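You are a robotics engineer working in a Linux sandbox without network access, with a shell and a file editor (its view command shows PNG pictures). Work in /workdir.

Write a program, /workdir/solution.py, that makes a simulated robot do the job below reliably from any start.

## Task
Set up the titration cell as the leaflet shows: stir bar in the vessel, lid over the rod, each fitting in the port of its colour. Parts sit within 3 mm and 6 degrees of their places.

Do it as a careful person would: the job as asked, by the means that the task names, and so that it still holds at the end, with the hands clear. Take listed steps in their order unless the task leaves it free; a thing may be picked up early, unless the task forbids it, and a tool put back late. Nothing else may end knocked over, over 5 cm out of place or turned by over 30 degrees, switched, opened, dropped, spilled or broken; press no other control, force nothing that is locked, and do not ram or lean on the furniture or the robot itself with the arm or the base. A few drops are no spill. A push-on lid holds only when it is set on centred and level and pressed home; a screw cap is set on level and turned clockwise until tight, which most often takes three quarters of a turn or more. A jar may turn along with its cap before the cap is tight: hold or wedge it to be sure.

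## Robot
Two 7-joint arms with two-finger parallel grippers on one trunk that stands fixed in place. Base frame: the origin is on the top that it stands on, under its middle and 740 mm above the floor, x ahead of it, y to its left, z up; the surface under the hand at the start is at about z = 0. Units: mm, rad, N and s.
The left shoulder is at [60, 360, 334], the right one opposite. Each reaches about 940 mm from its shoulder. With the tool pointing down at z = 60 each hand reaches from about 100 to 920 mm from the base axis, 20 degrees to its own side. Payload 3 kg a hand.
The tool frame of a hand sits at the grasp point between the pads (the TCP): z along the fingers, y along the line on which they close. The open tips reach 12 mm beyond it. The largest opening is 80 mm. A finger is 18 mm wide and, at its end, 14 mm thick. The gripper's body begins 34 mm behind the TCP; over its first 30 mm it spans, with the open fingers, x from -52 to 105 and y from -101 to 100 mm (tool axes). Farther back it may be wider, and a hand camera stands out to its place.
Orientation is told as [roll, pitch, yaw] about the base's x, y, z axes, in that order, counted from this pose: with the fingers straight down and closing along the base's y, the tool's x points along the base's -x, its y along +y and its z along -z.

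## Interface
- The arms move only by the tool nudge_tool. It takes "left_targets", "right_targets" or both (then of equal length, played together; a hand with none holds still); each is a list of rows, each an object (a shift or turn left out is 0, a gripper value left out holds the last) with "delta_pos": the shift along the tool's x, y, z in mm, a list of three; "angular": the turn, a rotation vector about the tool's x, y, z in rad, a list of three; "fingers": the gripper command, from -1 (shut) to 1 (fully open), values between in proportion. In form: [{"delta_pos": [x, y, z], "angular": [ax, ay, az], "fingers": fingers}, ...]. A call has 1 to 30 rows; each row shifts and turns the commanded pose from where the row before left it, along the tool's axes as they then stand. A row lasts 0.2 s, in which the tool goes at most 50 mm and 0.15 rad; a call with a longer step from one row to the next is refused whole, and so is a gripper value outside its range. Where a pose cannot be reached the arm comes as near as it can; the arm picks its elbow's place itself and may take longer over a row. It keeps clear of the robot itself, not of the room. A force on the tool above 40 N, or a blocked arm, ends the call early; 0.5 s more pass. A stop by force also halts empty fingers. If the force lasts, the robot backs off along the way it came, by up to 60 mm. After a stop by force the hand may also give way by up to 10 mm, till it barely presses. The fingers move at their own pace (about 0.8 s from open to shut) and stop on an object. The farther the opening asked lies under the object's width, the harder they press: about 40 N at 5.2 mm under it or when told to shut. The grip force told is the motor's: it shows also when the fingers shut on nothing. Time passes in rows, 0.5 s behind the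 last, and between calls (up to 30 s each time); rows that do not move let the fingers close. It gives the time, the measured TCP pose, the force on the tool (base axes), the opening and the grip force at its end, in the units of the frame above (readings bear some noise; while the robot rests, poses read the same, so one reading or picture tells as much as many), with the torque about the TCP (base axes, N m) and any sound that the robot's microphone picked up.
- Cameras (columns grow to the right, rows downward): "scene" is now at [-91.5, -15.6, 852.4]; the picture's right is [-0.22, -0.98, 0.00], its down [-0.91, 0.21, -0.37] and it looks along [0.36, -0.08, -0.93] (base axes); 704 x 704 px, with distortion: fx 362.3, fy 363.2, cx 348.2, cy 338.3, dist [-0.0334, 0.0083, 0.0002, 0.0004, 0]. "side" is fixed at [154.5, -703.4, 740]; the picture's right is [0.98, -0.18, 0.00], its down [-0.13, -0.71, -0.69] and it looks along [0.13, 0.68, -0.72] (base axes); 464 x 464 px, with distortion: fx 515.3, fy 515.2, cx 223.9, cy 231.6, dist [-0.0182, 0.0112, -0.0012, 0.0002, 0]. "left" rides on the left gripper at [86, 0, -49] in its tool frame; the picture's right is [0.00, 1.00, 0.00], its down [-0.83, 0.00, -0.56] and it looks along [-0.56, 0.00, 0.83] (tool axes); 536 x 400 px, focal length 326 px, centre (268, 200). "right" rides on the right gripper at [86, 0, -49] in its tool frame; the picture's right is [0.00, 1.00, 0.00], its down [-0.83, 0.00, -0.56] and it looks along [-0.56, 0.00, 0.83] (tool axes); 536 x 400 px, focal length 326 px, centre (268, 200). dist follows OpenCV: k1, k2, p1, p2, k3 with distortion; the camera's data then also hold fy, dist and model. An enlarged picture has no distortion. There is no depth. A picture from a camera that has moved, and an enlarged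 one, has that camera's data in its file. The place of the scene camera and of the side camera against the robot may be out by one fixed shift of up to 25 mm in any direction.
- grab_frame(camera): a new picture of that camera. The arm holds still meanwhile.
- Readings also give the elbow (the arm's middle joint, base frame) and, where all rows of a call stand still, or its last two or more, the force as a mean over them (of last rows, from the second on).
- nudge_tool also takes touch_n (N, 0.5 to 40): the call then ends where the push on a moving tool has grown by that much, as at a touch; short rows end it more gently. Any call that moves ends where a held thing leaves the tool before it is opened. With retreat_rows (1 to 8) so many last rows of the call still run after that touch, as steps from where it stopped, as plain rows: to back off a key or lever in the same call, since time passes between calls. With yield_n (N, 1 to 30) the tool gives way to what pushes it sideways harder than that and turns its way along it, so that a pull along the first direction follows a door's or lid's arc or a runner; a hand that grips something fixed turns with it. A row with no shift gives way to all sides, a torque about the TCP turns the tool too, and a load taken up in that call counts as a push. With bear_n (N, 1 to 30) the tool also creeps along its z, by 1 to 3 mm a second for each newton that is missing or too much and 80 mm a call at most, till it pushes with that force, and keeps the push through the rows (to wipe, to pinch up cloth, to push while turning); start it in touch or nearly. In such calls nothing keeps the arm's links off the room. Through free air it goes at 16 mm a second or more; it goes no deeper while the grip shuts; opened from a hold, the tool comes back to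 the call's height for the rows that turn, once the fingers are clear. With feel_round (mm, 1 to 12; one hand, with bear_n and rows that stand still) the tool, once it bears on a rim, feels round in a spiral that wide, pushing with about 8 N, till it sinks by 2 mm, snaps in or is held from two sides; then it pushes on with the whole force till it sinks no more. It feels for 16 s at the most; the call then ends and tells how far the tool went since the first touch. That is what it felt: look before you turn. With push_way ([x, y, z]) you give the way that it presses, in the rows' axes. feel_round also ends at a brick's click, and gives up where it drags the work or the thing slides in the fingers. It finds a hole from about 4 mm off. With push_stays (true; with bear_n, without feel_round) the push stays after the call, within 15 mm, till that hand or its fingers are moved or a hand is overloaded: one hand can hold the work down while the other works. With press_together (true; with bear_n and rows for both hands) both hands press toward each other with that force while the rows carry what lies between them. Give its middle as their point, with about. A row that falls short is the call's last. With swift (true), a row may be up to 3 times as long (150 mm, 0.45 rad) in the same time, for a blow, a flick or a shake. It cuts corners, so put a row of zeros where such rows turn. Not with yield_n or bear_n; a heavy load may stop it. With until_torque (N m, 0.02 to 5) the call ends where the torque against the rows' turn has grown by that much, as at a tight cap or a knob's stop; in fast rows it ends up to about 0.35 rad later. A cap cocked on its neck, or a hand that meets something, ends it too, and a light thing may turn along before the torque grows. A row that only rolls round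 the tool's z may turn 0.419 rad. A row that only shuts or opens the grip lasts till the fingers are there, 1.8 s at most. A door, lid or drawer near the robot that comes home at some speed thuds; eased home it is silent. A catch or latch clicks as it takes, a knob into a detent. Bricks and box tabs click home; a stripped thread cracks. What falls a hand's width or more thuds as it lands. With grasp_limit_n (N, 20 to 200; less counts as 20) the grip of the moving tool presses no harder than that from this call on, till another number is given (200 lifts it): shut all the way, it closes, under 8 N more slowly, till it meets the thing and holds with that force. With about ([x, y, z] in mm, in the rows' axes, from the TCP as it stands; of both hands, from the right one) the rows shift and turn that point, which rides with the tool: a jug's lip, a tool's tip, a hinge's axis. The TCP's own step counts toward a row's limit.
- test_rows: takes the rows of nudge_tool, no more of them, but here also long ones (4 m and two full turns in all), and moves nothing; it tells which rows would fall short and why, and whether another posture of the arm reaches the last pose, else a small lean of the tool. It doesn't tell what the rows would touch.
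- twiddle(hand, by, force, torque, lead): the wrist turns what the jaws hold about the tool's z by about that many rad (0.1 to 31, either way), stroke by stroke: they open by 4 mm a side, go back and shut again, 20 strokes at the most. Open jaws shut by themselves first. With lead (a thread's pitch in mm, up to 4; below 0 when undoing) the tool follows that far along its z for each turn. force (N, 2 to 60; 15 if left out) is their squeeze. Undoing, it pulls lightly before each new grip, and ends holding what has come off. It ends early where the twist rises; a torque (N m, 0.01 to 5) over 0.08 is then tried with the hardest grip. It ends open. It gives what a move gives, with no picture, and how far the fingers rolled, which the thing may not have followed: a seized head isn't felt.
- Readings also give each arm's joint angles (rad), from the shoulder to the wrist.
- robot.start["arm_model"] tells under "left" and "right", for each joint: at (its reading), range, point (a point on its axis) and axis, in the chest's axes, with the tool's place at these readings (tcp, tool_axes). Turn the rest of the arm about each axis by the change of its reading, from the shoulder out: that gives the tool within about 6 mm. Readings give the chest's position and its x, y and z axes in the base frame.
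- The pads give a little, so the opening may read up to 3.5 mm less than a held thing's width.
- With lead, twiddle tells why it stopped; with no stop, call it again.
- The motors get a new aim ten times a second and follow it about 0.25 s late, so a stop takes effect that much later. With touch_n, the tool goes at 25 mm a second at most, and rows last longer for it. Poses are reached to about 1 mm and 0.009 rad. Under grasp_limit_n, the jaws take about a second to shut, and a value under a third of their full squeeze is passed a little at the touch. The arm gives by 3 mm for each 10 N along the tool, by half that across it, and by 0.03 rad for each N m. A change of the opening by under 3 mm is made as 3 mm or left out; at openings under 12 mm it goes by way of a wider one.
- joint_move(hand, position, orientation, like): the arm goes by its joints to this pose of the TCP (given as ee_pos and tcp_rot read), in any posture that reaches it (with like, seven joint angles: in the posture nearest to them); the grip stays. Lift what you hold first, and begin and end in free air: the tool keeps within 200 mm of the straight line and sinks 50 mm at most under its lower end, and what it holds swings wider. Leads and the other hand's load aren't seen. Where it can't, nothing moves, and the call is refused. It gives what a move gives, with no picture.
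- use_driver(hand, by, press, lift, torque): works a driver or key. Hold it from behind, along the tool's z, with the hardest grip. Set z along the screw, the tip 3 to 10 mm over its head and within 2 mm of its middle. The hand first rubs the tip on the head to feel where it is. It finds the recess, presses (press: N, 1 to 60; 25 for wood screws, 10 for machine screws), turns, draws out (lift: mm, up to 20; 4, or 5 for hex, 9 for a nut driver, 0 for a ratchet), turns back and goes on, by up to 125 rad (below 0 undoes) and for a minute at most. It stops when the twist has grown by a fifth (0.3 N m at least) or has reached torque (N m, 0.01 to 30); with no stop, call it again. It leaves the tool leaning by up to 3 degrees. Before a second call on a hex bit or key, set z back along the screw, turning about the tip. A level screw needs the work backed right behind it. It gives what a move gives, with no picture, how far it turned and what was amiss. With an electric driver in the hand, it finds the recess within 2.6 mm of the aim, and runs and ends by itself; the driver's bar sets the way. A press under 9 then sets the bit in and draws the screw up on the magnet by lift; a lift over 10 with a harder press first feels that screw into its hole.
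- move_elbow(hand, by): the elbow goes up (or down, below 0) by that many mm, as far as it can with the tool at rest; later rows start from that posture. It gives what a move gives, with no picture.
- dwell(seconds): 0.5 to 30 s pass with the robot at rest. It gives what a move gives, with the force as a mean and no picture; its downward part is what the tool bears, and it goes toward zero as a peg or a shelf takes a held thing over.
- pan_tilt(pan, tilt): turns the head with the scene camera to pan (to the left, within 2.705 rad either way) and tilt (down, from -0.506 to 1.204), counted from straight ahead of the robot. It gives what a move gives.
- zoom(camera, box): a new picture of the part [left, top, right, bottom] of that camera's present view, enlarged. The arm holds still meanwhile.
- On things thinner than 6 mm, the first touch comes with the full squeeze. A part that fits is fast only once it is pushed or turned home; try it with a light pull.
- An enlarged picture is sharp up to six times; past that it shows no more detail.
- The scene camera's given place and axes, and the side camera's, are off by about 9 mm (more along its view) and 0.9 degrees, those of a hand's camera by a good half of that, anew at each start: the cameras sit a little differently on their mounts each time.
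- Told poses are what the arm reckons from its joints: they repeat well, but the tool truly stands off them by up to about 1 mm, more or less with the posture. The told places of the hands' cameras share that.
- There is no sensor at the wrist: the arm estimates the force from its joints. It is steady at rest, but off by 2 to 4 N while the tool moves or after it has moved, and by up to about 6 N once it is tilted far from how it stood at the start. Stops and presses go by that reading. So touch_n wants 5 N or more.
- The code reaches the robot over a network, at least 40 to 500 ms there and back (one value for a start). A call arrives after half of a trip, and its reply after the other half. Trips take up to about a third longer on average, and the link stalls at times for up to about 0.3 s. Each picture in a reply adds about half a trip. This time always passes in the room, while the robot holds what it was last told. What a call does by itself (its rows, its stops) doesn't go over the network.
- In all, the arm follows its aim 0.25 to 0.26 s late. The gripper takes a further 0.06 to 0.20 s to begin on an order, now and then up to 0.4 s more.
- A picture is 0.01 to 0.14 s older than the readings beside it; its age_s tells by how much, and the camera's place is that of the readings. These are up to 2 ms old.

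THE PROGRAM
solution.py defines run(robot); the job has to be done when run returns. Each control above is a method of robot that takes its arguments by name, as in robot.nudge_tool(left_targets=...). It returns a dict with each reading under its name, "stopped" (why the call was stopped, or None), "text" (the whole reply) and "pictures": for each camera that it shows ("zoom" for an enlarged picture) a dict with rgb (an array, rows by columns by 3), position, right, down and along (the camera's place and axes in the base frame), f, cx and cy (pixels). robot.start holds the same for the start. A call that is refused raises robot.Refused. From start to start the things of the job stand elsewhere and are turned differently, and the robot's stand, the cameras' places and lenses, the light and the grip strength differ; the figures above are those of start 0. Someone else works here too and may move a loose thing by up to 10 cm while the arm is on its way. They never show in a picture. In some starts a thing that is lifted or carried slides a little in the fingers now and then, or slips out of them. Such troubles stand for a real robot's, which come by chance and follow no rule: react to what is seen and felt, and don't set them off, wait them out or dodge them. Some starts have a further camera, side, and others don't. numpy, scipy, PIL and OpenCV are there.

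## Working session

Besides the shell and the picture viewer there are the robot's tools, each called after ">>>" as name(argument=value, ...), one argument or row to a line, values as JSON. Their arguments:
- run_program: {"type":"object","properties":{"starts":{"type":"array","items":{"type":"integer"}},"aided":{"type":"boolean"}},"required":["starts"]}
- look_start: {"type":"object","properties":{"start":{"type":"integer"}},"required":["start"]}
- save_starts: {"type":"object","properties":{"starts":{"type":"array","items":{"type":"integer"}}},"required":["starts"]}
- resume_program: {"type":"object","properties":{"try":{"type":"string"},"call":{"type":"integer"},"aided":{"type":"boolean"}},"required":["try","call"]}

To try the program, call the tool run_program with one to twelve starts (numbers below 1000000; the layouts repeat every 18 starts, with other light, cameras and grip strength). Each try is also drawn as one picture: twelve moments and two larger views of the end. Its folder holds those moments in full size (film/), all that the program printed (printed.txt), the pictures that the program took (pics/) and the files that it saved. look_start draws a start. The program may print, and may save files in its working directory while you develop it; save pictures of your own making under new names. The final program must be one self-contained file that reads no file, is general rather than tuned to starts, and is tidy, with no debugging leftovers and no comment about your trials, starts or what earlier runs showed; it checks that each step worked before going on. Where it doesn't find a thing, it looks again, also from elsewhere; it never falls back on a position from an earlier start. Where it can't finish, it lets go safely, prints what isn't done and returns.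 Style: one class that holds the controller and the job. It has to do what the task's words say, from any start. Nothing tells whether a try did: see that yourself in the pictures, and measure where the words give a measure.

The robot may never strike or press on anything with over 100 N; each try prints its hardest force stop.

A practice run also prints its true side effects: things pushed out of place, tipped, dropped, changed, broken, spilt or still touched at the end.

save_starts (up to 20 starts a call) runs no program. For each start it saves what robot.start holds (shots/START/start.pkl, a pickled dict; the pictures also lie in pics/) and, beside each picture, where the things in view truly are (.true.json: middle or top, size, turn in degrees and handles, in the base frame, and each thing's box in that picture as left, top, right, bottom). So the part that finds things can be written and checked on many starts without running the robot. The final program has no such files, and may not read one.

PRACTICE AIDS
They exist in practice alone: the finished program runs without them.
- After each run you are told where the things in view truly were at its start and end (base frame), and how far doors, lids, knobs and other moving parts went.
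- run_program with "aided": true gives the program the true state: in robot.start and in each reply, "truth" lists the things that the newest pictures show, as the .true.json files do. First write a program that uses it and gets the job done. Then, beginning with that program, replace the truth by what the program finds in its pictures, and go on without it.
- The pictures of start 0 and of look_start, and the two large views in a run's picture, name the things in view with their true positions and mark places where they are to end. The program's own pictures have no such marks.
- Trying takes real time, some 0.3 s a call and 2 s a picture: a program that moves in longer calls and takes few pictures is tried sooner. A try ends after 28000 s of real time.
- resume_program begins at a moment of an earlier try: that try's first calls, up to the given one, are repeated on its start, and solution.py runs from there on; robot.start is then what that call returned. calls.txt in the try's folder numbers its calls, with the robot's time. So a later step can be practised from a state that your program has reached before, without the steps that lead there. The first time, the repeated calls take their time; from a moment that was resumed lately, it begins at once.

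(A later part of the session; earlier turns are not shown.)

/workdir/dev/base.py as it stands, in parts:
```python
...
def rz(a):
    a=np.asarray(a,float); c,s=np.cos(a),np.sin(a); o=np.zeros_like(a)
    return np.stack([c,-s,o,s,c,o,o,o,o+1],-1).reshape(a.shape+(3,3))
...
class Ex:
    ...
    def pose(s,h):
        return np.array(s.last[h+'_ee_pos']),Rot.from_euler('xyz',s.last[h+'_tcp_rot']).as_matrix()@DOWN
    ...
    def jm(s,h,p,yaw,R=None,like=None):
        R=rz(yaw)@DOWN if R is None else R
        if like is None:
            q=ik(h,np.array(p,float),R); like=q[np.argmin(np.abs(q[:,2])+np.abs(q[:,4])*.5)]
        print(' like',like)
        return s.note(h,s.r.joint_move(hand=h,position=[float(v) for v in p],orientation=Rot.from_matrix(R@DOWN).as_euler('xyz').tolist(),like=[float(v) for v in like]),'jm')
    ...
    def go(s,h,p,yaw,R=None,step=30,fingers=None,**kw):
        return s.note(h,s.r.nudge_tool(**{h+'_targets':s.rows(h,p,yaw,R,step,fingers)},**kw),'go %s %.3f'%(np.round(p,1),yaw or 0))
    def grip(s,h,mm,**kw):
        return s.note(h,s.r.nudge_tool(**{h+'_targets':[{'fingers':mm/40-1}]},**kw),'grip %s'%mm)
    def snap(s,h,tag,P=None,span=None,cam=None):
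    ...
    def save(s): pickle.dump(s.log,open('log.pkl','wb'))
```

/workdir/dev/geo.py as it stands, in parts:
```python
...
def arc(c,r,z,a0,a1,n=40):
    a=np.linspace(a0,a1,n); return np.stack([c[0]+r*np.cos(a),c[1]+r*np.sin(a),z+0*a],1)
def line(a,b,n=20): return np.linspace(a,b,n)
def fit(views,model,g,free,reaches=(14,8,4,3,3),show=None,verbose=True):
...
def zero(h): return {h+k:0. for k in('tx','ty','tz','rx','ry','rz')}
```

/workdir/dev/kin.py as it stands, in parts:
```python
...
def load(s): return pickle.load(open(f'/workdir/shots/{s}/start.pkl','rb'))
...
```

View /workdir/v/a.png

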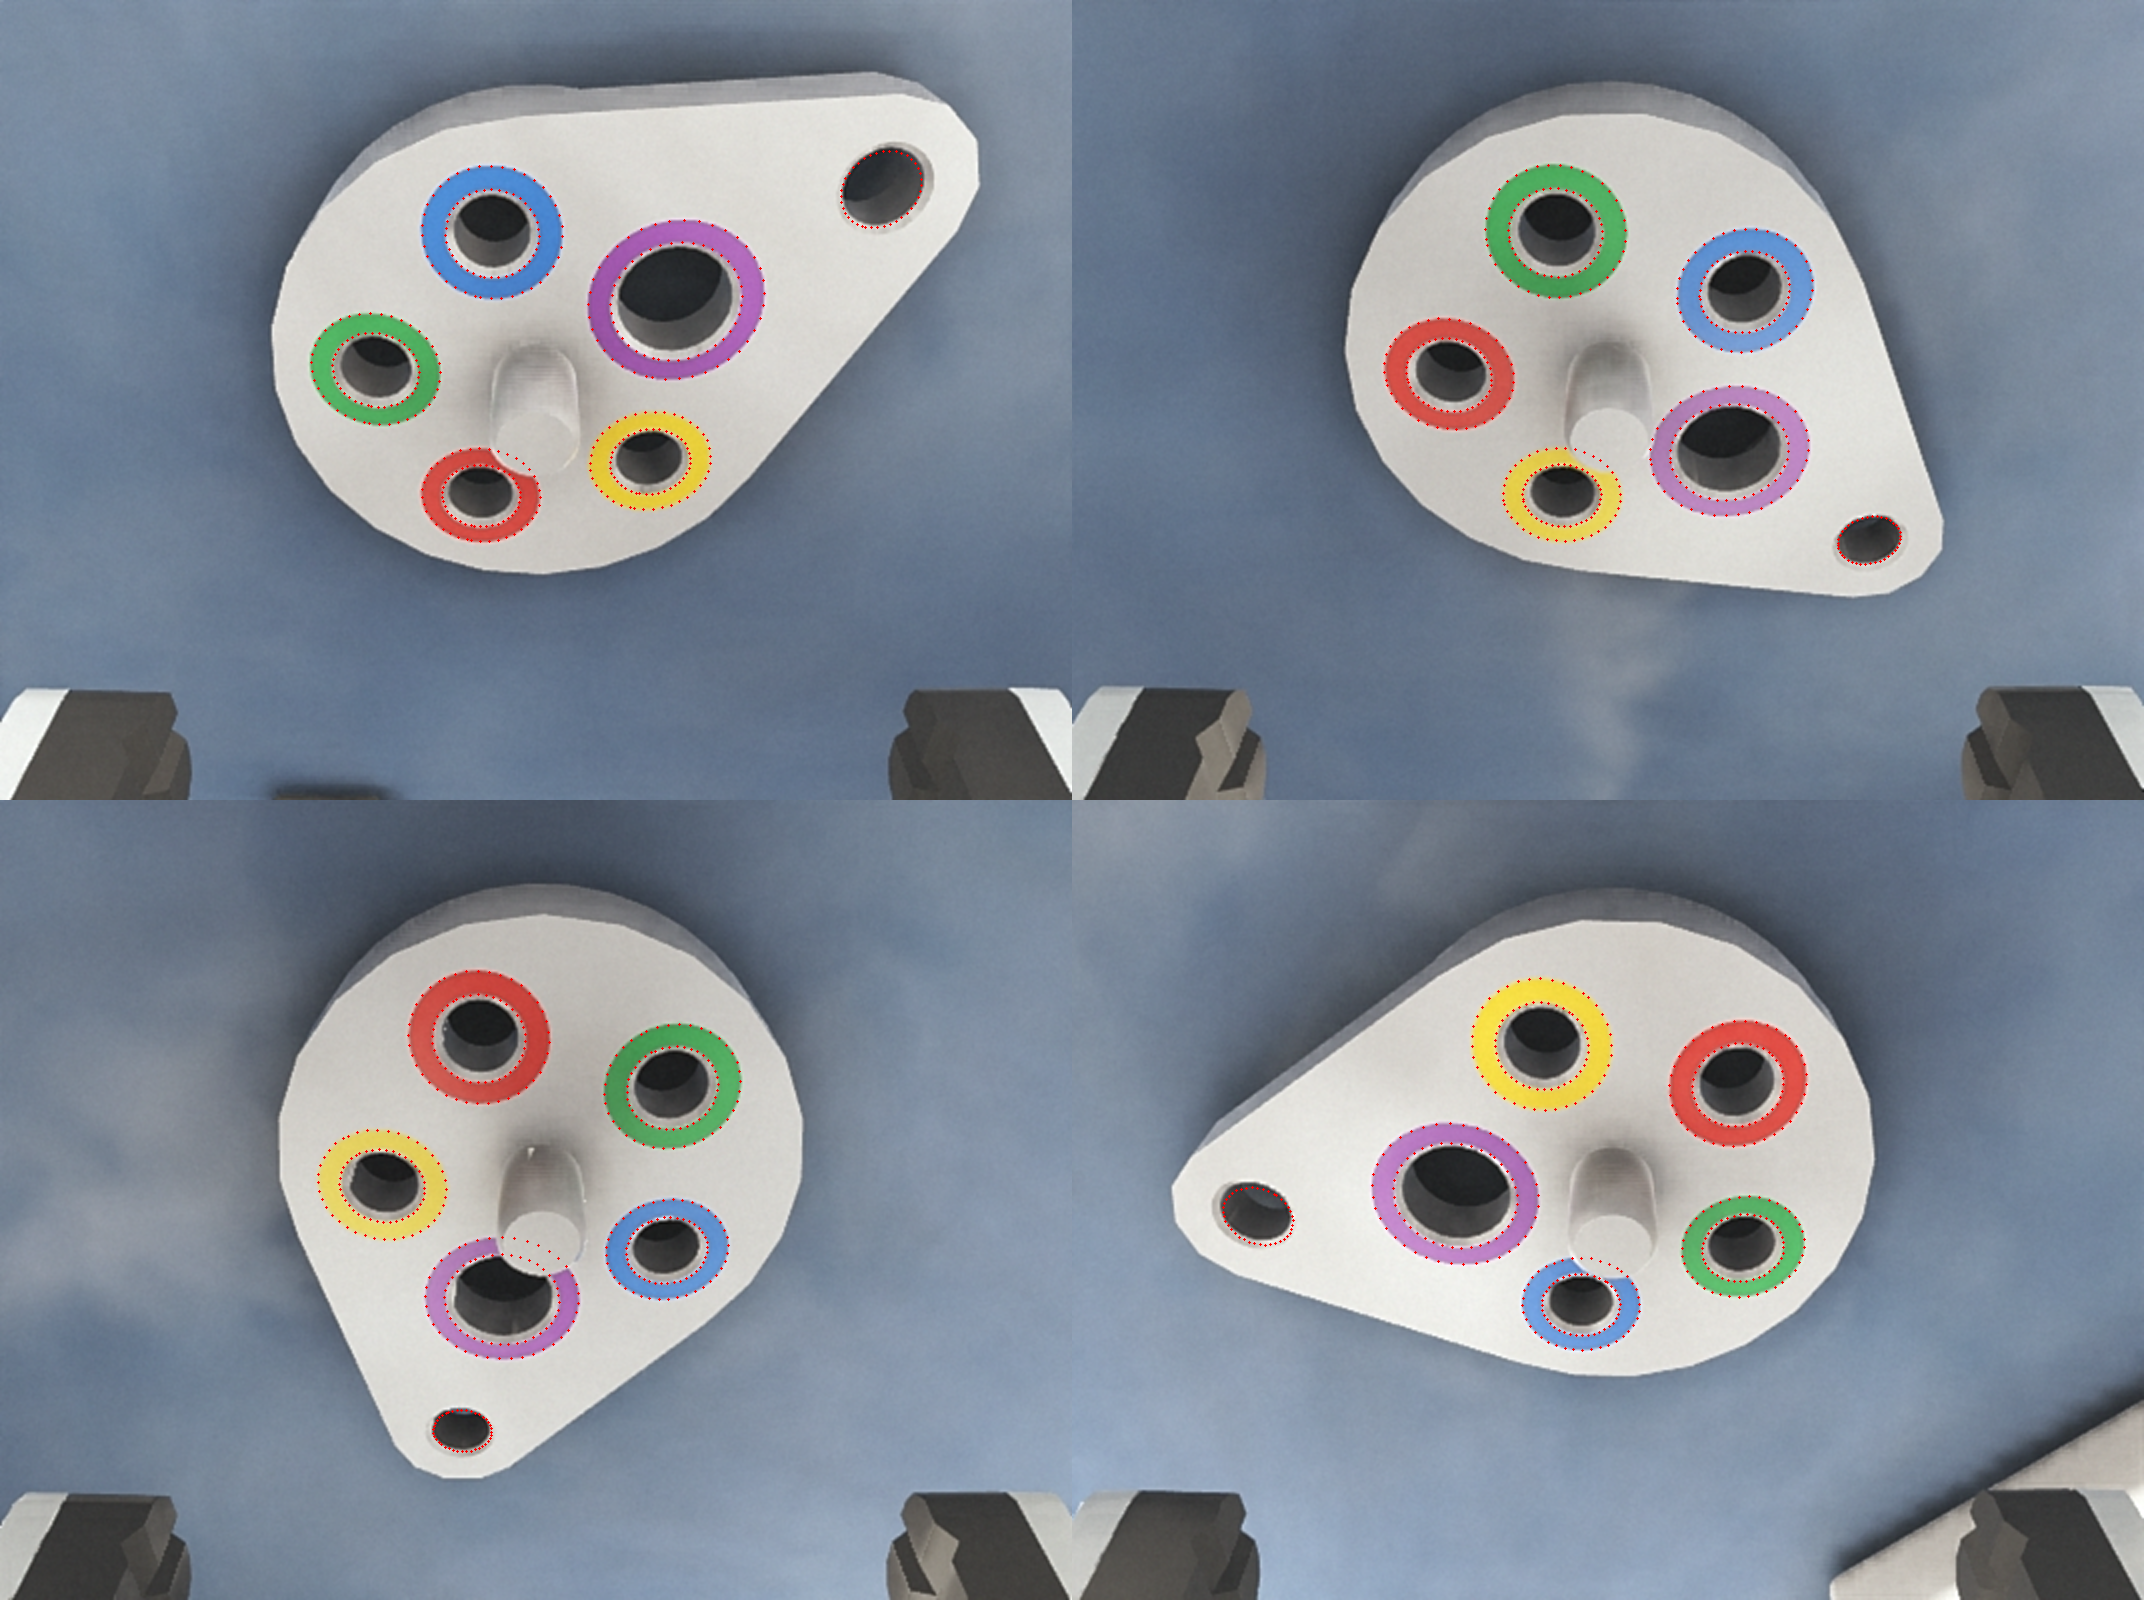

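```bash
cd /workdir/dev; cat > g2.py <<'E'
from geo import *
L=pickle.load(open('../runs/006_start7/log.pkl','rb'))
g=pickle.load(open('g1.pkl','rb'))
g['x']+=4.15*np.sin(np.radians(44)); g['y']-=4.15*np.cos(np.radians(44))
g.update(pr=25.,r1=10.05,r2=13.1,kr=5,kz=37,lr=41,hy=57,hr=6.5)
ang=dict(purple=90,blue=162,green=234,red=306,yellow=18)
g.update(sx=308-7.5*np.sin(np.radians(6)),sy=72-7.5*np.cos(np.radians(6)),syaw=-6.,pz=20.,ro=42.,ri=37.,rh=30.,rc=28.,w=60.,f=60.,b=75.,pzz=19.,ry=57,rr=5.)
def near(c,p,r,z,half=1.4,far=False,n=30):
    a=np.arctan2(c[1]-p[1],c[0]-p[0])+np.pi*far; return arc(p,r,z,a+half,a-half,n)
def model(g,c,v):
    out=[]
    if v['tag']=='lid':
        R=rz(np.radians(g['yaw'])); o=np.array([g['x'],g['y'],0])
        for k,a in ang.items():
            p=o+R@rz(np.radians(a))@[g['pr'],0,0]
            out.append((k,arc(p,g['r2' if k=='purple' else 'r1'],g['z'],6.2,0),k,-1))
        out.append(('outline',arc(o,g['lr'],g['z'],np.radians(g['yaw'])+6.6,np.radians(g['yaw'])+2.8,80),'white',-1))
        out.append(('knob',near(c,o,g['kr'],g['kz'],1.2),'lum',-1))
    else:
        R=rz(np.radians(g['syaw'])); o=np.array([g['sx'],g['sy'],0])
        out.append(('ofar',near(c,o,g['ro'],g['rh'],1.1,True),'white',1))
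        out.append(('onear',near(c,o,g['ro'],g['pz'],1.0),'white',1))
        out.append(('ifar',near(c,o,g['ri'],g['pz'],1.3,True),'white',-1))
        out.append(('inear',near(c,o,g['ri2'],g['rc'],1.0),'white',-1))
        C=[o+R@p for p in([-g['w'],-g['f'],0],[-g['w'],g['b'],0],[g['w'],g['b'],0],[g['w'],-g['f'],0])]
        for i in range(4):
            a,b=C[i],C[(i+1)%4]; t=(b-a)/np.linalg.norm(b-a); n=np.array([-t[1],t[0],0])
            facing=((c-a)@n)>0 if 'face' not in v else v['face'][i]
            out.append(('edgeN' if v.setdefault('f%d'%i,facing) else 'edgeF',line(a+8*t,b-8*t,30)+[0,0,g['bz'] if v['f%d'%i] else g['pzz']],'white',-1))
    return out
g.update(ri2=37,bz=1.)
HE=list(zero('r'))
V=L[6:12]+L[:6]
fit(V[:6],model,g,['sx','sy','syaw'],reaches=(10,8),show='../v/a.png')
fit(V,model,g,['sx','sy','syaw','x','y','yaw','pz','ro','ri','rh','rc','w','f','b','pzz','kr','kz','lr','r1','r2','bz']+HE,reaches=(8,5,4,3,3),show='../v/a.png')
fit(V,model,g,['sx','sy','syaw','x','y','yaw','pz','ro','ri','ri2','rh','rc','w','f','b','pzz','kr','kz','lr','r1','r2','bz','fs','pr','du']+HE,reaches=(4,3,3))
E
python3 g2.py
```

```text
{'sx': 308.219, 'sy': 65.057, 'syaw': -5.981}
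{'ofar': (177, -1.52, 2.35), 'onear': (156, -2.63, 4.57), 'ifar': (166, 0.37, 3.31), 'inear': (164, 0.38, 2.65), 'edgeN': (122, 0.15, 1.06), 'edgeF': (545, -2.21, 2.26)}
{'sx': 307.799, 'sy': 60.619, 'syaw': -6.091, 'x': 321.656, 'y': 262.13, 'yaw': 43.754, 'pz': 25.002, 'ro': 42.057, 'ri': 36.46, 'rh': 37.741, 'rc': 38.961, 'w': 60.065, 'f': 54.889, 'b': 80.241, 'pzz': 21.945, 'kr': 5.494, 'kz': 37.71, 'lr': 40.879, 'r1': 10.063, 'r2': 13.14, 'bz': 4.706, 'rtx': -0.52, 'rty': 5.424, 'rtz': -9.051, 'rrx': -6.795, 'rry': -4.521, 'rrz': 0.436}
{'ofar': (179, -0.01, 0.15), 'onear': (136, -0.03, 0.39), 'ifar': (178, -0.01, 0.15), 'inear': (159, 0.34, 0.63), 'edgeN': (118, -0.04, 0.21), 'edgeF': (533, 0.01, 0.18), 'purple': (227, 0.0, 0.2), 'blue': (234, 0.04, 0.24), 'green': (240, 0.03, 0.2), 'red': (235, -0.03, 0.17), 'yellow': (235, -0.01, 0.2), 'outline': (479, 0.03, 0.34), 'knob': (147, -0.05, 0.25)}
{'sx': 307.781, 'sy': 60.597, 'syaw': -6.092, 'x': 321.669, 'y': 262.123, 'yaw': 43.748, 'pz': 25.451, 'ro': 42.058, 'ri': 36.525, 'ri2': 36.33, 'rh': 38.281, 'rc': 36.156, 'w': 60.052, 'f': 54.893, 'b': 80.177, 'pzz': 22.641, 'kr': 5.53, 'kz': 37.69, 'lr': 40.957, 'r1': 10.082, 'r2': 13.174, 'bz': 5.099, 'fs': 0.996, 'pr': 25.07, 'du': -1.247, 'rtx': -0.654, 'rty': 4.995, 'rtz': -8.747, 'rrx': -5.496, 'rry': -3.772, 'rrz': 0.061}
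{'ofar': (179, 0.0, 0.13), 'onear': (139, -0.05, 0.39), 'ifar': (177, -0.04, 0.16), 'inear': (155, -0.01, 0.3), 'edgeN': (118, -0.06, 0.2), 'edgeF': (532, 0.02, 0.24), 'purple': (228, -0.0, 0.16), 'blue': (234, 0.02, 0.17), 'green': (240, 0.05, 0.16), 'red': (235, -0.05, 0.17), 'yellow': (235, -0.02, 0.2), 'outline': (479, 0.02, 0.33), 'knob': (147, -0.03, 0.21)}
```

View /workdir/v/a.png

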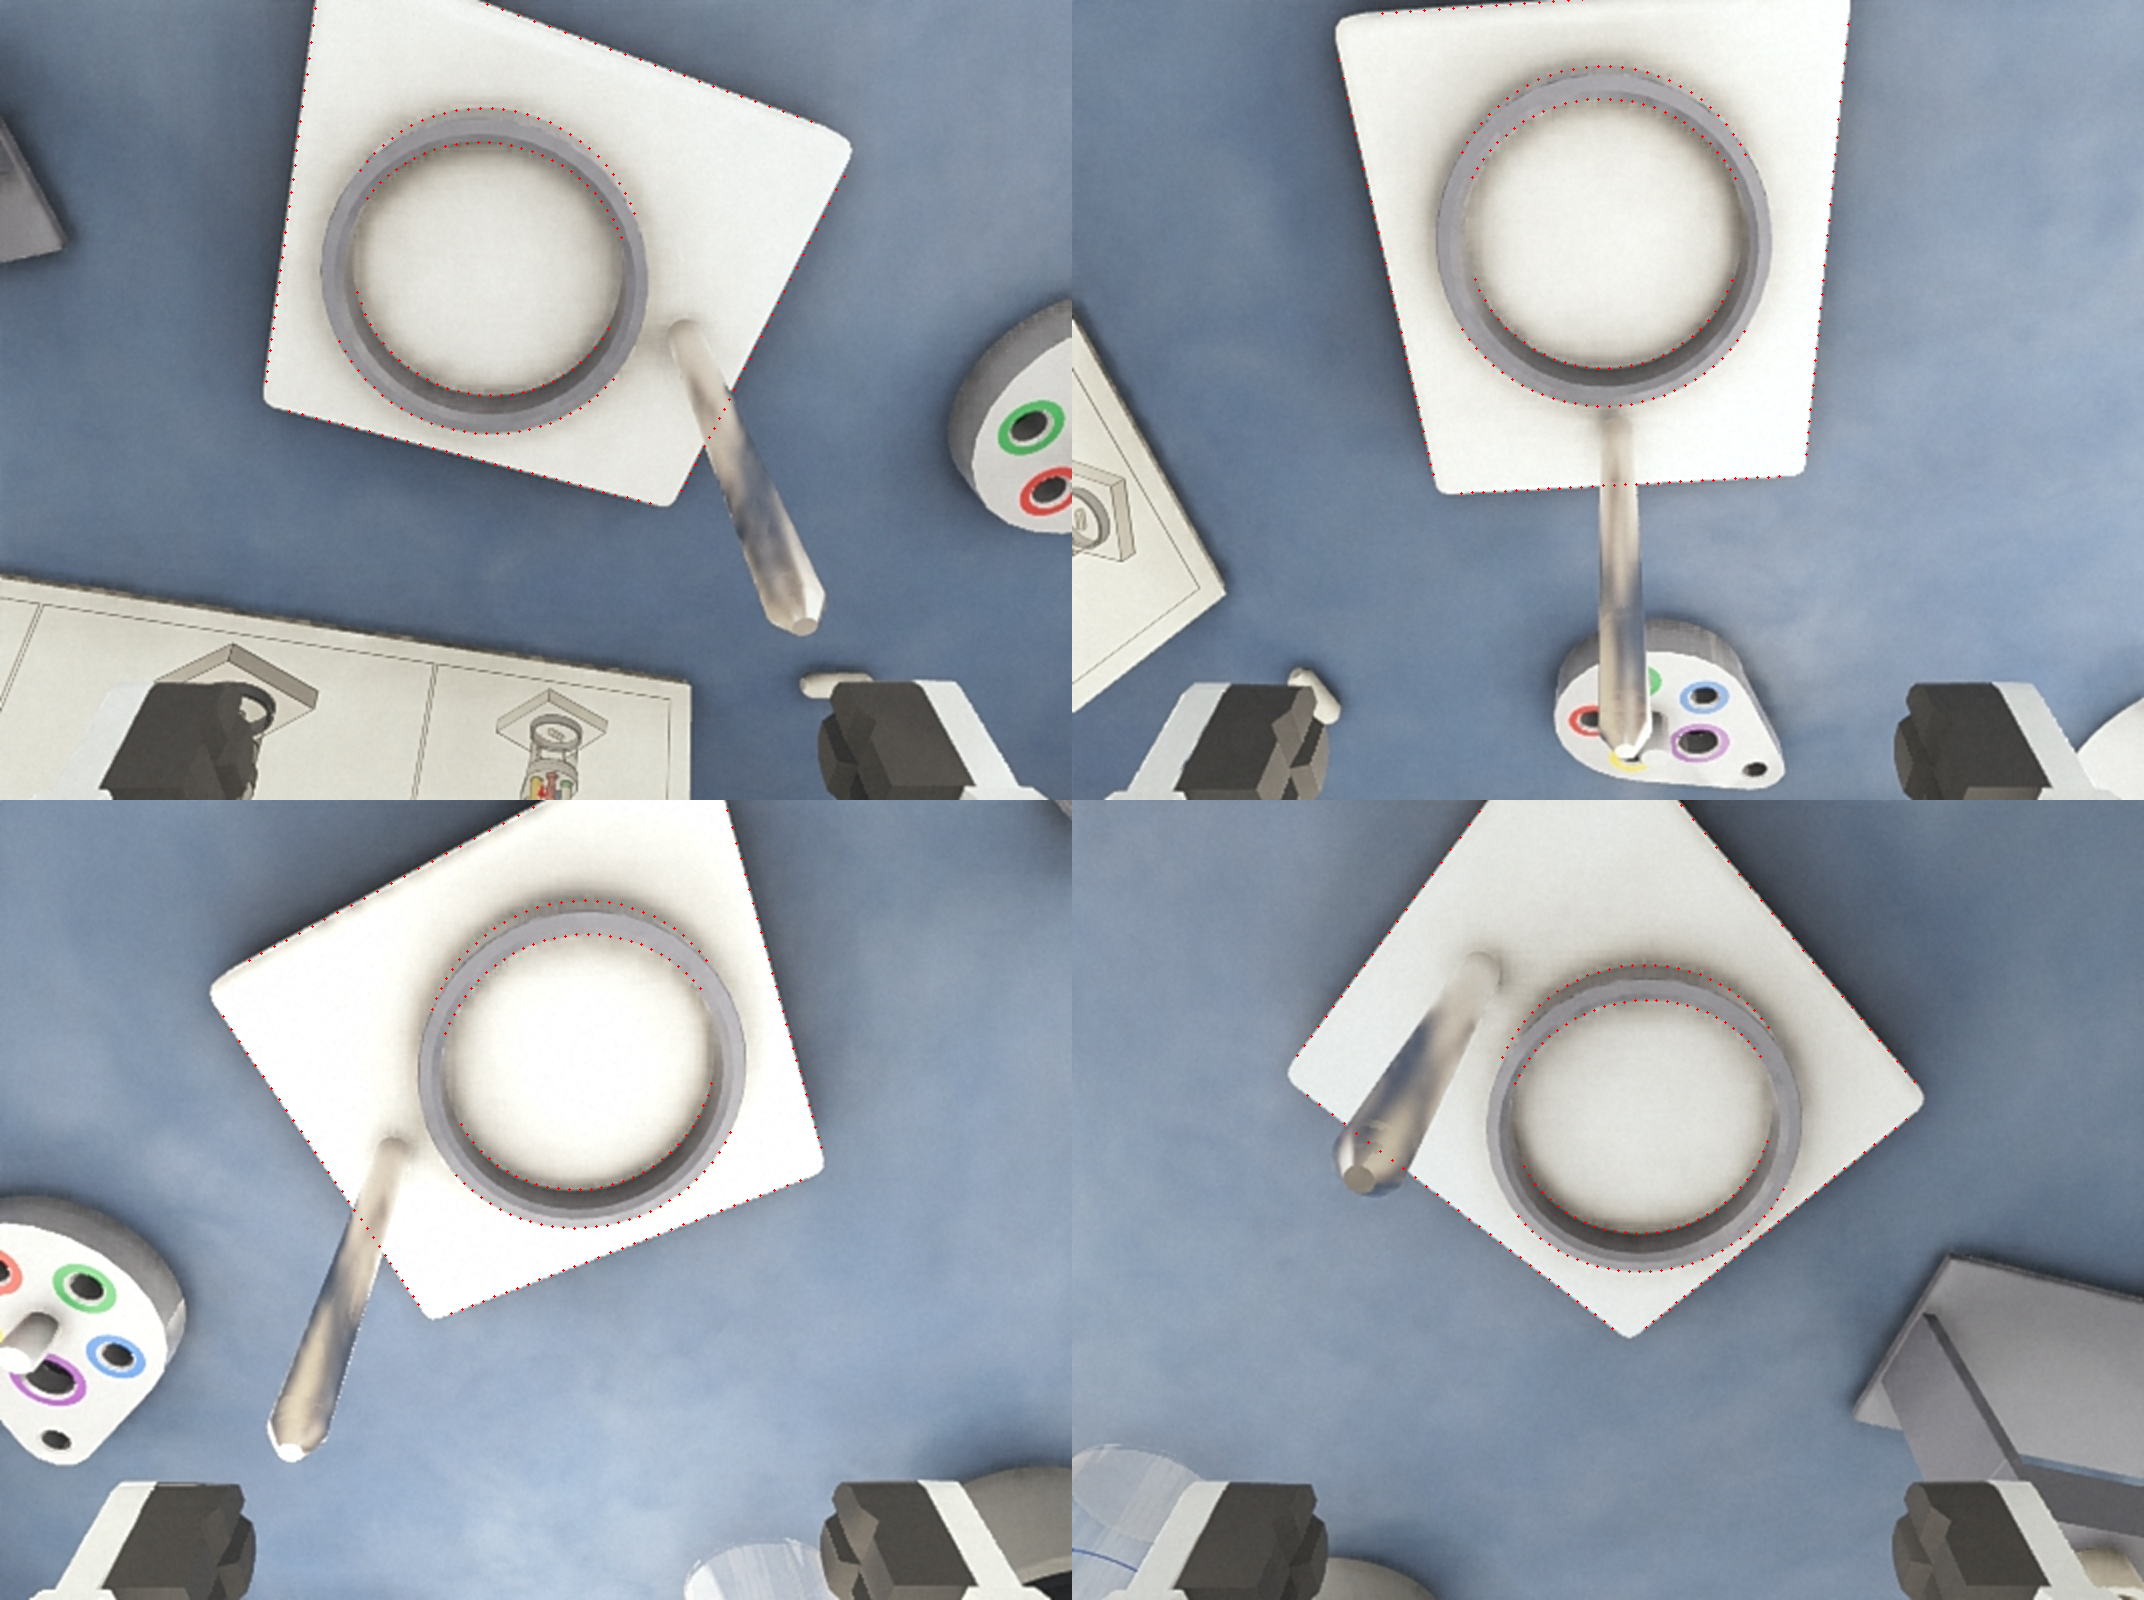

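```bash
cd /workdir; cat > dev/e4.py <<'E'
def run(robot):
    e=Ex(robot); L='left'; Rr='right'
    T={t['name']:t for t in robot.start['truth']}
    def tr(n,h):
        r=robot.grab_frame(camera=h); e.log.append(dict(tag=n+' after',hand=h,cam=h,pic=r['pictures'][h],read={k:v for k,v in e.last.items() if k not in('pictures','text')}))
        for t in r['truth']:
            if t['name']==n: print('   TRUTH',n,t['centre'],t['yaw'],t['tilt'],t['foot_top_z'])
    def wrap(h,yaw,p):
        az=np.arctan2(p[1]-(360 if h==L else -360),p[0]-60); mid=az+(-.785 if h==L else .785)
        return (yaw-mid+np.pi)%(2*np.pi)-np.pi+mid
    def at(p,z): return np.array([p[0],p[1],z],float)
    def best(h,yaw,p):
        az=np.arctan2(p[1]-(360 if h==L else -360),p[0]-60); mid=az+(-.785 if h==L else .785)
        return (yaw-mid+np.pi/2)%(np.pi)-np.pi/2+mid
    try:
        sy=np.radians(T['cell stand']['yaw']); S=np.array(T['cell stand']['centre'])+rz(sy)@[0,-12.5,0]; print('ring',S)
        e.go(Rr,[450,-400,400],0)
        V=np.array(T['titration vessel']['centre']); y0=0
        e.jm(L,at(V,300),y0); e.go(L,at(V,130),y0); e.snap(L,'vessel')
        e.go(L,at(V,84),y0,touch_n=8); e.snap(L,'vessel'); e.grip(L,0); e.go(L,at(V,200),y0); tr('titration vessel',L)
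        y1=wrap(L,sy+np.pi/2,S)
        e.jm(L,at(S,200),y1); e.snap(L,'vessel held'); e.go(L,at(S,130),y1); e.snap(L,'vessel held')
        e.go(L,at(S,105),y1,step=5,touch_n=8); e.grip(L,80); e.go(L,at(S,200),y1); tr('titration vessel',L)
        B=np.array(T['long stir bar']['centre']); y0=best(L,np.radians(T['long stir bar']['yaw']),B)
        e.jm(L,at(B,200),y0); e.grip(L,30); e.go(L,at(B,60),y0); e.snap(L,'bar'); e.go(L,at(B,25),y0); e.go(L,at(B,8),y0,step=5,touch_n=6)
        p=e.pose(L)[0]; e.go(L,at(B,p[2]+2),y0); e.grip(L,0); e.go(L,at(B,200),y0); tr('long stir bar',L)
        e.jm(L,at(S,200),y1); e.go(L,at(S,115),y1); e.snap(L,'bar held'); e.go(L,at(S,65),y1,step=5,touch_n=6); tr('long stir bar',L)
        p=e.pose(L)[0]; e.go(L,at(S,p[2]+2),y1); e.grip(L,15); tr('long stir bar',L); e.go(L,at(S,150),y1); tr('long stir bar',L); e.go(L,at(S,200),y1); e.snap(L,'bar in',at(S,30),100)
        ly=np.radians(T['cell lid']['yaw']); K=np.array(T['cell lid']['centre'])+rz(ly)@[0,-15,0]
        for rel in (np.pi/2,-np.pi/2,0,np.pi):
            y0=wrap(L,ly+rel,K); y1=wrap(L,sy+rel,S)
            if abs(y0+.8)<2.3 and abs(y1+1.8)<2.3: break
        e.jm(L,at(K,200),y0); e.grip(L,36); e.go(L,at(K,70),y0); e.snap(L,'lid'); e.go(L,at(K,45),y0); e.go(L,at(K,26),y0,step=5,touch_n=6)
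        p=e.pose(L)[0]; e.go(L,at(K,p[2]+2),y0); e.grip(L,0); e.snap(L,'lid grip'); e.go(L,at(K,220),y0); tr('cell lid',L)
        e.jm(L,at(S,220),y1); e.go(L,at(S,175),y1); tr('cell lid',L); e.go(L,at(S,130),y1,step=5,touch_n=10); tr('cell lid',L)
        e.grip(L,30); e.go(L,at(S,200),y1); tr('cell lid',L)
        e.jm(L,[450,330,400],0)
        hy=np.radians(T['fitting holder']['yaw']) if 'fitting holder' in T else np.radians(T['port stopper']['yaw'])
        for n,gz,a,ln,w in (('electrode sleeve',111.5,90,12,22),('port stopper',132,306,18,15),('dosing tip',132,162,78,15),('temperature probe',134,18,78,15),('drying tube',147,234,18,16),('glass electrode',133,90,85,16)):
            c=np.array(T[n]['centre']); y0=best(Rr,hy,c); P=S+rz(sy+np.radians(a))@[25,0,0]
            y1=best(Rr,sy+np.radians(a)+(0 if n=='electrode sleeve' else np.pi/2),P)
            e.jm(Rr,at(c,230),y0); e.grip(Rr,36); e.go(Rr,at(c,175),y0)
            e.go(Rr,at(c,gz),y0,step=15,touch_n=8); e.grip(Rr,0)
            e.go(Rr,at(c,gz+60+ln),y0); tr(n,Rr)
            z=gz-98+121+(12 if n=='glass electrode' else 0)
            e.jm(Rr,at(P,z+ln+65),y1); e.go(Rr,at(P,z+ln+12),y1); tr(n,Rr)
            e.go(Rr,at(P,z-3),y1,step=10,touch_n=10); tr(n,Rr)
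            e.grip(Rr,w+8); e.go(Rr,at(P,230),y1); tr(n,Rr)
        e.go(Rr,[450,-300,350],y1)
        e.snap(Rr,'end',at(S,100),260,cam='scene'); e.snap(Rr,'end',at(S,100),220,cam='side')
    finally: e.save()
E
cat dev/base.py dev/e4.py > solution.py
```

```text
(no output)
```

>>> run_program(
  starts=[11],
  aided=true,
)

```text
start 11: the program ran to its end; ended at 189 s after 152 calls; force stops 2, the hardest at 42 N; side effects: none; picture: runs/008_start11/film.png
truly, at the start (base frame, mm): cell stand middle [247.0, 62.0, 70.0], turned -78.0 degrees; titration vessel middle [404.0, 79.0, 43.0], turned -171.0 degrees; long stir bar middle [430.0, 201.0, 5.0], turned -114.0 degrees; cell lid middle [388.0, 365.0, 19.0], turned 168.0 degrees; electrode sleeve middle [291.0, -74.0, 98.0], turned -60.0 degrees; glass electrode middle [372.0, -212.0, 79.0], turned -60.0 degrees; dosing tip middle [331.0, -143.0, 81.0], turned -60.0 degrees; temperature probe middle [352.0, -177.0, 83.0], turned -60.0 degrees; drying tube middle [392.0, -246.0, 117.0], turned -60.0 degrees; port stopper middle [311.0, -108.0, 107.0], turned -60.0 degrees; leaflet middle [606.0, 3.0, 133.0], turned -86.0 degrees; leaflet middle [622.0, -590.0, 133.0], turned -90.0 degrees; keeper disc middle [418.0, -425.0, 12.0], turned -90.0 degrees
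truly, at the end (base frame, mm): cell stand middle [247.0, 62.0, 70.0], turned -78.0 degrees; titration vessel middle [236.0, 59.0, 67.0], turned 15.0 degrees; long stir bar middle [236.0, 60.0, 114.0], turned 12.0 degrees; cell lid middle [443.0, 360.0, 19.0], turned 167.0 degrees; electrode sleeve middle [260.0, 65.0, 121.0], turned 13.0 degrees; glass electrode middle [260.0, 65.0, 176.0], turned -78.0 degrees; dosing tip middle [107.0, -28.0, 7.0], turned -9.0 degrees; temperature probe middle [430.0, 144.0, 7.0], turned 7.0 degrees; drying tube middle [212.0, 69.0, 146.0], turned -114.0 degrees; port stopper middle [198.0, -70.0, 8.0], turned 9.0 degrees; fitting holder middle [341.0, -160.0, 49.0], turned -60.0 degrees; keeper disc middle [418.0, -425.0, 12.0], turned -90.0 degrees; slotted carrier middle [273.0, -425.0, 18.0], turned -90.0 degrees; leaflet middle [622.0, -590.0, 133.0], turned -90.0 degrees; leaflet middle [607.0, 3.0, 133.0], turned -86.0 degrees
14.0 0 [109.0, 183.0]
 like [ 0.449 -0.474 -0.007  2.838 -0.005  0.777 -1.648]
jm t 169.3 [371.8, -211.7, 230.6] [-0.002, 0.002, 2.095] F [1.0, 1.3, 0.6] open 24.2 0.1 q [0.454, -0.476, -0.01, 2.84, -0.009, 0.777, -1.642] 
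grip 36 t 170.5 [371.7, -211.8, 230.5] [-0.002, 0.004, 2.093] F [1.1, 1.1, 0.5] open 36.2 0.1 q [0.454, -0.476, -0.01, 2.838, -0.01, 0.778, -1.641] 
go [ 372. -212.  175.] 2.094 t 171.5 [372.2, -212.0, 174.1] [-0.002, -0.005, 2.093] F [-0.2, 1.2, 0.6] open 36.2 0.0 q [0.461, -0.314, -0.021, 2.885, -0.002, 0.569, -1.653] 
go [ 372. -212.  133.] 2.094 t 173.8 [372.0, -211.9, 133.8] [0.004, 0.002, 2.093] F [0.8, 1.1, 1.5] open 36.2 0.0 q [0.457, -0.169, -0.016, 2.897, -0.012, 0.417, -1.639] 
grip 0 t 174.9 [372.1, -211.8, 132.9] [0.003, 0.002, 2.102] F [-0.1, 1.4, 1.3] open 14.9 32.2 q [0.459, -0.166, -0.017, 2.897, -0.012, 0.414, -1.648] 
go [ 372. -212.  278.] 2.094 t 176.5 [371.3, -212.6, 278.6] [0.0, 0.002, 2.092] F [-0.3, 2.7, -0.6] open 14.9 32.2 q [0.461, -0.576, -0.017, 2.773, -0.014, 0.944, -1.637] 
   TRUTH glass electrode [371.0, -212.0, 225.0] -60.0 0 [158.0, 291.0]
 like [ 1.133 -0.218 -0.001  2.352 -0.     1.007 -0.648]
jm t 178.8 [258.7, 65.0, 318.2] [0.003, 0.001, 1.782] F [0.3, 0.2, -0.1] open 14.9 31.9 q [1.094, -0.216, 0.037, 2.349, 0.01, 1.012, -0.656] 
go [259.2  64.6 265. ] 1.780 t 179.8 [259.4, 64.4, 264.7] [-0.005, -0.004, 1.78] F [0.8, 1.0, 2.0] open 14.9 32.1 q [1.086, -0.148, 0.047, 2.428, 0.005, 0.857, -0.653] 
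   TRUTH glass electrode [260.0, 65.0, 211.0] -78.0 1 [145.0, 278.0]
go [259.2  64.6 165. ] 1.780 t 182.5 [259.6, 64.5, 229.1] [-0.004, -0.004, 1.78] F [-0.3, 1.3, 2.6] open 14.9 31.8 q [1.077, -0.087, 0.054, 2.464, 0.005, 0.757, -0.653] stopped in row 5 (right hand): the force on the tool changed by as much as was asked; the commanded pose now lies on the row's line, as far along as the tool got
   TRUTH glass electrode [260.0, 65.0, 176.0] -78.0 0 [109.0, 242.0]
grip 24 t 183.7 [259.6, 64.4, 229.0] [-0.004, -0.004, 1.78] F [0.0, 1.2, 1.6] open 24.0 0.0 q [1.079, -0.086, 0.054, 2.464, 0.005, 0.759, -0.653] 
go [259.2  64.6 230. ] 1.780 t 184.5 [259.9, 65.0, 230.3] [0.005, 0.004, 1.78] F [0.2, 1.3, 0.7] open 24.0 0.1 q [1.077, -0.084, 0.054, 2.454, 0.009, 0.777, -0.656] 
   TRUTH glass electrode [260.0, 65.0, 176.0] -78.0 0 [109.0, 242.0]
go [ 450 -300  350] 1.780 t 188.4 [447.8, -301.3, 349.9] [-0.002, -0.002, 1.775] F [0.1, 2.5, 0.9] open 24.0 0.0 q [0.665, -0.555, -0.464, 2.513, -0.258, 1.145, -1.405]
```

```bash
cd /workdir; d=$(ls -d runs/* | tail -1); echo $d; grep -v like $d/printed.txt | sed -e 's/q \[[^]]*\]//' -e 's/; the commanded pose.*//' -e 's/the force on the tool changed by as much as was asked/TOUCH/' | grep -E "grip 0|stop|TRUTH|no way|ring" ; python3 -c "
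import pickle
L=pickle.load(open('$d/log.pkl','rb')); print([(i,l['tag']) for i,l in enumerate(L)])"
```

```text
runs/008_start11
ring [234.773  59.401  70.   ]
grip 0 t 9.7 [404.0, 78.8, 83.0] [0.0, 0.0, 0.0] F [-0.6, -1.3, -1.6] open 70.8 32.4  
   TRUTH titration vessel [405.0, 80.0, 160.0] -171.0 0 [117.0, 202.0]
go [234.8  59.4 130. ] 0.209 t 14.6 [233.7, 56.4, 163.7] [-0.002, -0.033, 0.22] F [-2.6, 0.6, 4.3] open 70.3 31.2  stopped in row 3 (left hand): the force on the tool passed its limit at 42 N (the readings are from after the stop)
go [234.8  59.4 105. ] 0.209 t 15.9 [233.4, 56.2, 163.6] [0.002, -0.035, 0.218] F [-2.4, 0.9, -0.6] open 70.3 31.3  stopped in row 2 (left hand): TOUCH
   TRUTH titration vessel [238.0, 59.0, 77.0] 18.0 159 [22.0, 131.0]
go [430. 201.   8.] -1.990 t 28.8 [431.1, 200.4, 12.4] [0.003, 0.0, -1.993] F [-0.5, 0.4, -0.8] open 30.2 0.0  stopped in row 4 (left hand): TOUCH
grip 0 t 30.8 [429.1, 202.0, 14.4] [0.004, -0.002, -1.984] F [-1.0, 0.1, -3.3] open 8.9 32.1  
   TRUTH long stir bar [431.0, 200.0, 191.0] -114.0 1 [186.0, 196.0]
go [234.8  59.4 115. ] 0.209 t 39.0 [236.7, 59.0, 137.7] [0.008, 0.0, 0.207] F [-0.1, -2.2, -1.7] open 8.9 32.0  stopped in row 3 (left hand): the force on the tool passed its limit at 40 N (the readings are from after the stop)
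go [234.8  59.4  65. ] 0.209 t 40.8 [236.7, 58.9, 123.7] [0.008, 0.0, 0.207] F [-1.0, -1.5, -0.2] open 8.9 32.5  stopped in row 5 (left hand): TOUCH
   TRUTH long stir bar [237.0, 59.0, 115.0] 12.0 4 [109.0, 121.0]
   TRUTH long stir bar [236.0, 59.0, 114.0] 12.0 0 [109.0, 119.0]
   TRUTH long stir bar [236.0, 59.0, 114.0] 12.0 0 [109.0, 119.0]
go [391.1 379.7  26. ] -1.780 t 55.9 [390.7, 379.6, 31.3] [-0.002, 0.0, -1.787] F [-0.5, -0.3, 1.5] open 35.8 0.2  stopped in row 5 (left hand): TOUCH
grip 0 t 58.0 [391.6, 380.1, 33.1] [-0.002, 0.0, -1.779] F [-1.1, -0.3, -0.6] open 0.0 25.3  
   TRUTH cell lid [443.0, 360.0, 19.0] 167.0 0 [0.0, 37.0]
   TRUTH cell lid [443.0, 360.0, 19.0] 167.0 0 [0.0, 37.0]
go [234.8  59.4 130. ] 0.209 t 69.5 [234.5, 59.5, 131.4] [-0.004, 0.0, 0.208] F [0.4, -1.0, -1.4] open 0.0 25.1  stopped in row 10 (left hand): TOUCH
   TRUTH cell lid [443.0, 360.0, 19.0] 167.0 0 [0.0, 37.0]
   TRUTH cell lid [443.0, 360.0, 19.0] 167.0 0 [0.0, 37.0]
grip 0 t 83.7 [290.7, -73.8, 111.5] [0.0, 0.0, 2.089] F [0.4, 0.5, 0.8] open 21.1 31.7  
   TRUTH electrode sleeve [291.0, -75.0, 170.0] -59.0 0 [158.0, 182.0]
   TRUTH electrode sleeve [259.0, 64.0, 145.0] 13.0 0 [133.0, 157.0]
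go [259.2  64.6 131.5] 3.351 t 90.6 [259.8, 64.8, 134.2] [-0.003, 0.003, -2.927] F [0.3, 0.5, 2.5] open 21.1 32.0  stopped in row 3 (right hand): TOUCH
   TRUTH electrode sleeve [259.0, 65.0, 121.0] 13.0 0 [109.0, 133.0]
   TRUTH electrode sleeve [259.0, 65.0, 121.0] 13.0 0 [109.0, 133.0]
grip 0 t 101.4 [310.9, -108.0, 132.2] [0.002, -0.005, 2.089] F [0.0, 1.3, 2.0] open 14.6 32.2  
   TRUTH port stopper [311.0, -108.0, 185.0] -59.0 1 [157.0, 213.0]
   TRUTH port stopper [218.0, 40.0, 160.0] -41.0 1 [132.0, 188.0]
go [218.   40.8 152. ] 2.409 t 109.0 [218.3, 40.5, 161.8] [0.002, 0.0, 2.405] F [-0.3, 0.5, 1.2] open 14.6 31.7  stopped in row 4 (right hand): TOUCH
   TRUTH port stopper [218.0, 40.0, 137.0] -41.0 1 [109.0, 165.0]
   TRUTH port stopper [218.0, 40.0, 137.0] -41.0 0 [109.0, 165.0]
grip 0 t 119.1 [331.1, -142.5, 132.0] [0.004, 0.002, 2.087] F [-0.7, -0.3, 1.3] open 13.9 32.4  
   TRUTH dosing tip [331.0, -143.0, 220.0] -59.0 1 [158.0, 282.0]
   TRUTH dosing tip [238.0, 84.0, 194.0] -5.0 1 [132.0, 256.0]
go [237.4  84.3 152. ] 3.037 t 125.8 [237.7, 84.3, 221.8] [0.002, 0.002, 3.044] F [-0.4, 0.8, 2.4] open 13.9 32.0  stopped in row 4 (right hand): TOUCH
   TRUTH dosing tip [238.0, 84.0, 171.0] -5.0 0 [109.0, 233.0]
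   TRUTH dosing tip [236.0, 82.0, 171.0] -4.0 2 [109.0, 233.0]
grip 0 t 135.2 [352.1, -176.6, 134.2] [0.0, 0.007, 2.1] F [-1.0, 1.2, 1.3] open 14.2 31.8  
   TRUTH temperature probe [350.0, -178.0, 221.0] -60.0 1 [157.0, 285.0]
   TRUTH temperature probe [247.0, 38.0, 196.0] -150.0 1 [132.0, 261.0]
go [247.3  37.8 154. ] 0.524 t 144.0 [247.1, 37.8, 223.3] [0.0, 0.002, 0.522] F [0.0, 0.7, 1.7] open 13.9 32.4  stopped in row 4 (right hand): TOUCH
   TRUTH temperature probe [247.0, 38.0, 173.0] -150.0 1 [109.0, 237.0]
   TRUTH temperature probe [298.0, 50.0, 111.0] -78.0 90 [102.0, 121.0]
grip 0 t 155.3 [391.7, -246.2, 146.9] [0.0, 0.0, 2.094] F [-0.2, 0.9, 2.0] open 15.1 32.0  
   TRUTH drying tube [393.0, -246.0, 195.0] -60.0 1 [158.0, 232.0]
   TRUTH drying tube [213.0, 69.0, 170.0] -114.0 1 [133.0, 207.0]
go [211.9  69.6 167. ] 1.152 t 163.3 [211.9, 69.5, 176.2] [0.004, -0.002, 1.147] F [-0.6, 2.3, 1.5] open 15.1 31.6  stopped in row 4 (right hand): TOUCH
   TRUTH drying tube [212.0, 69.0, 146.0] -114.0 0 [109.0, 183.0]
   TRUTH drying tube [212.0, 69.0, 146.0] -114.0 0 [109.0, 183.0]
grip 0 t 174.9 [372.1, -211.8, 132.9] [0.003, 0.002, 2.102] F [-0.1, 1.4, 1.3] open 14.9 32.2  
   TRUTH glass electrode [371.0, -212.0, 225.0] -60.0 0 [158.0, 291.0]
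   TRUTH glass electrode [260.0, 65.0, 211.0] -78.0 1 [145.0, 278.0]
go [259.2  64.6 165. ] 1.780 t 182.5 [259.6, 64.5, 229.1] [-0.004, -0.004, 1.78] F [-0.3, 1.3, 2.6] open 14.9 31.8  stopped in row 5 (right hand): TOUCH
   TRUTH glass electrode [260.0, 65.0, 176.0] -78.0 0 [109.0, 242.0]
   TRUTH glass electrode [260.0, 65.0, 176.0] -78.0 0 [109.0, 242.0]
[(0, 'vessel'), (1, 'vessel'), (2, 'titration vessel after'), (3, 'vessel held'), (4, 'vessel held'), (5, 'titration vessel after'), (6, 'bar'), (7, 'long stir bar after'), (8, 'bar held'), (9, 'long stir bar after'), (10, 'long stir bar after'), (11, 'long stir bar after'), (12, 'bar in'), (13, 'lid'), (14, 'lid grip'), (15, 'cell lid after'), (16, 'cell lid after'), (17, 'cell lid after'), (18, 'cell lid after'), (19, 'electrode sleeve after'), (20, 'electrode sleeve after'), (21, 'electrode sleeve after'), (22, 'electrode sleeve after'), (23, 'port stopper after'), (24, 'port stopper after'), (25, 'port stopper after'), (26, 'port stopper after'), (27, 'dosing tip after'), (28, 'dosing tip after'), (29, 'dosing tip after'), (30, 'dosing tip after'), (31, 'temperature probe after'), (32, 'temperature probe after'), (33, 'temperature probe after'), (34, 'temperature probe after'), (35, 'drying tube after'), (36, 'drying tube after'), (37, 'drying tube after'), (38, 'drying tube after'), (39, 'glass electrode after'), (40, 'glass electrode after'), (41, 'glass electrode after'), (42, 'glass electrode after'), (43, 'end'), (44, 'end')]
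```

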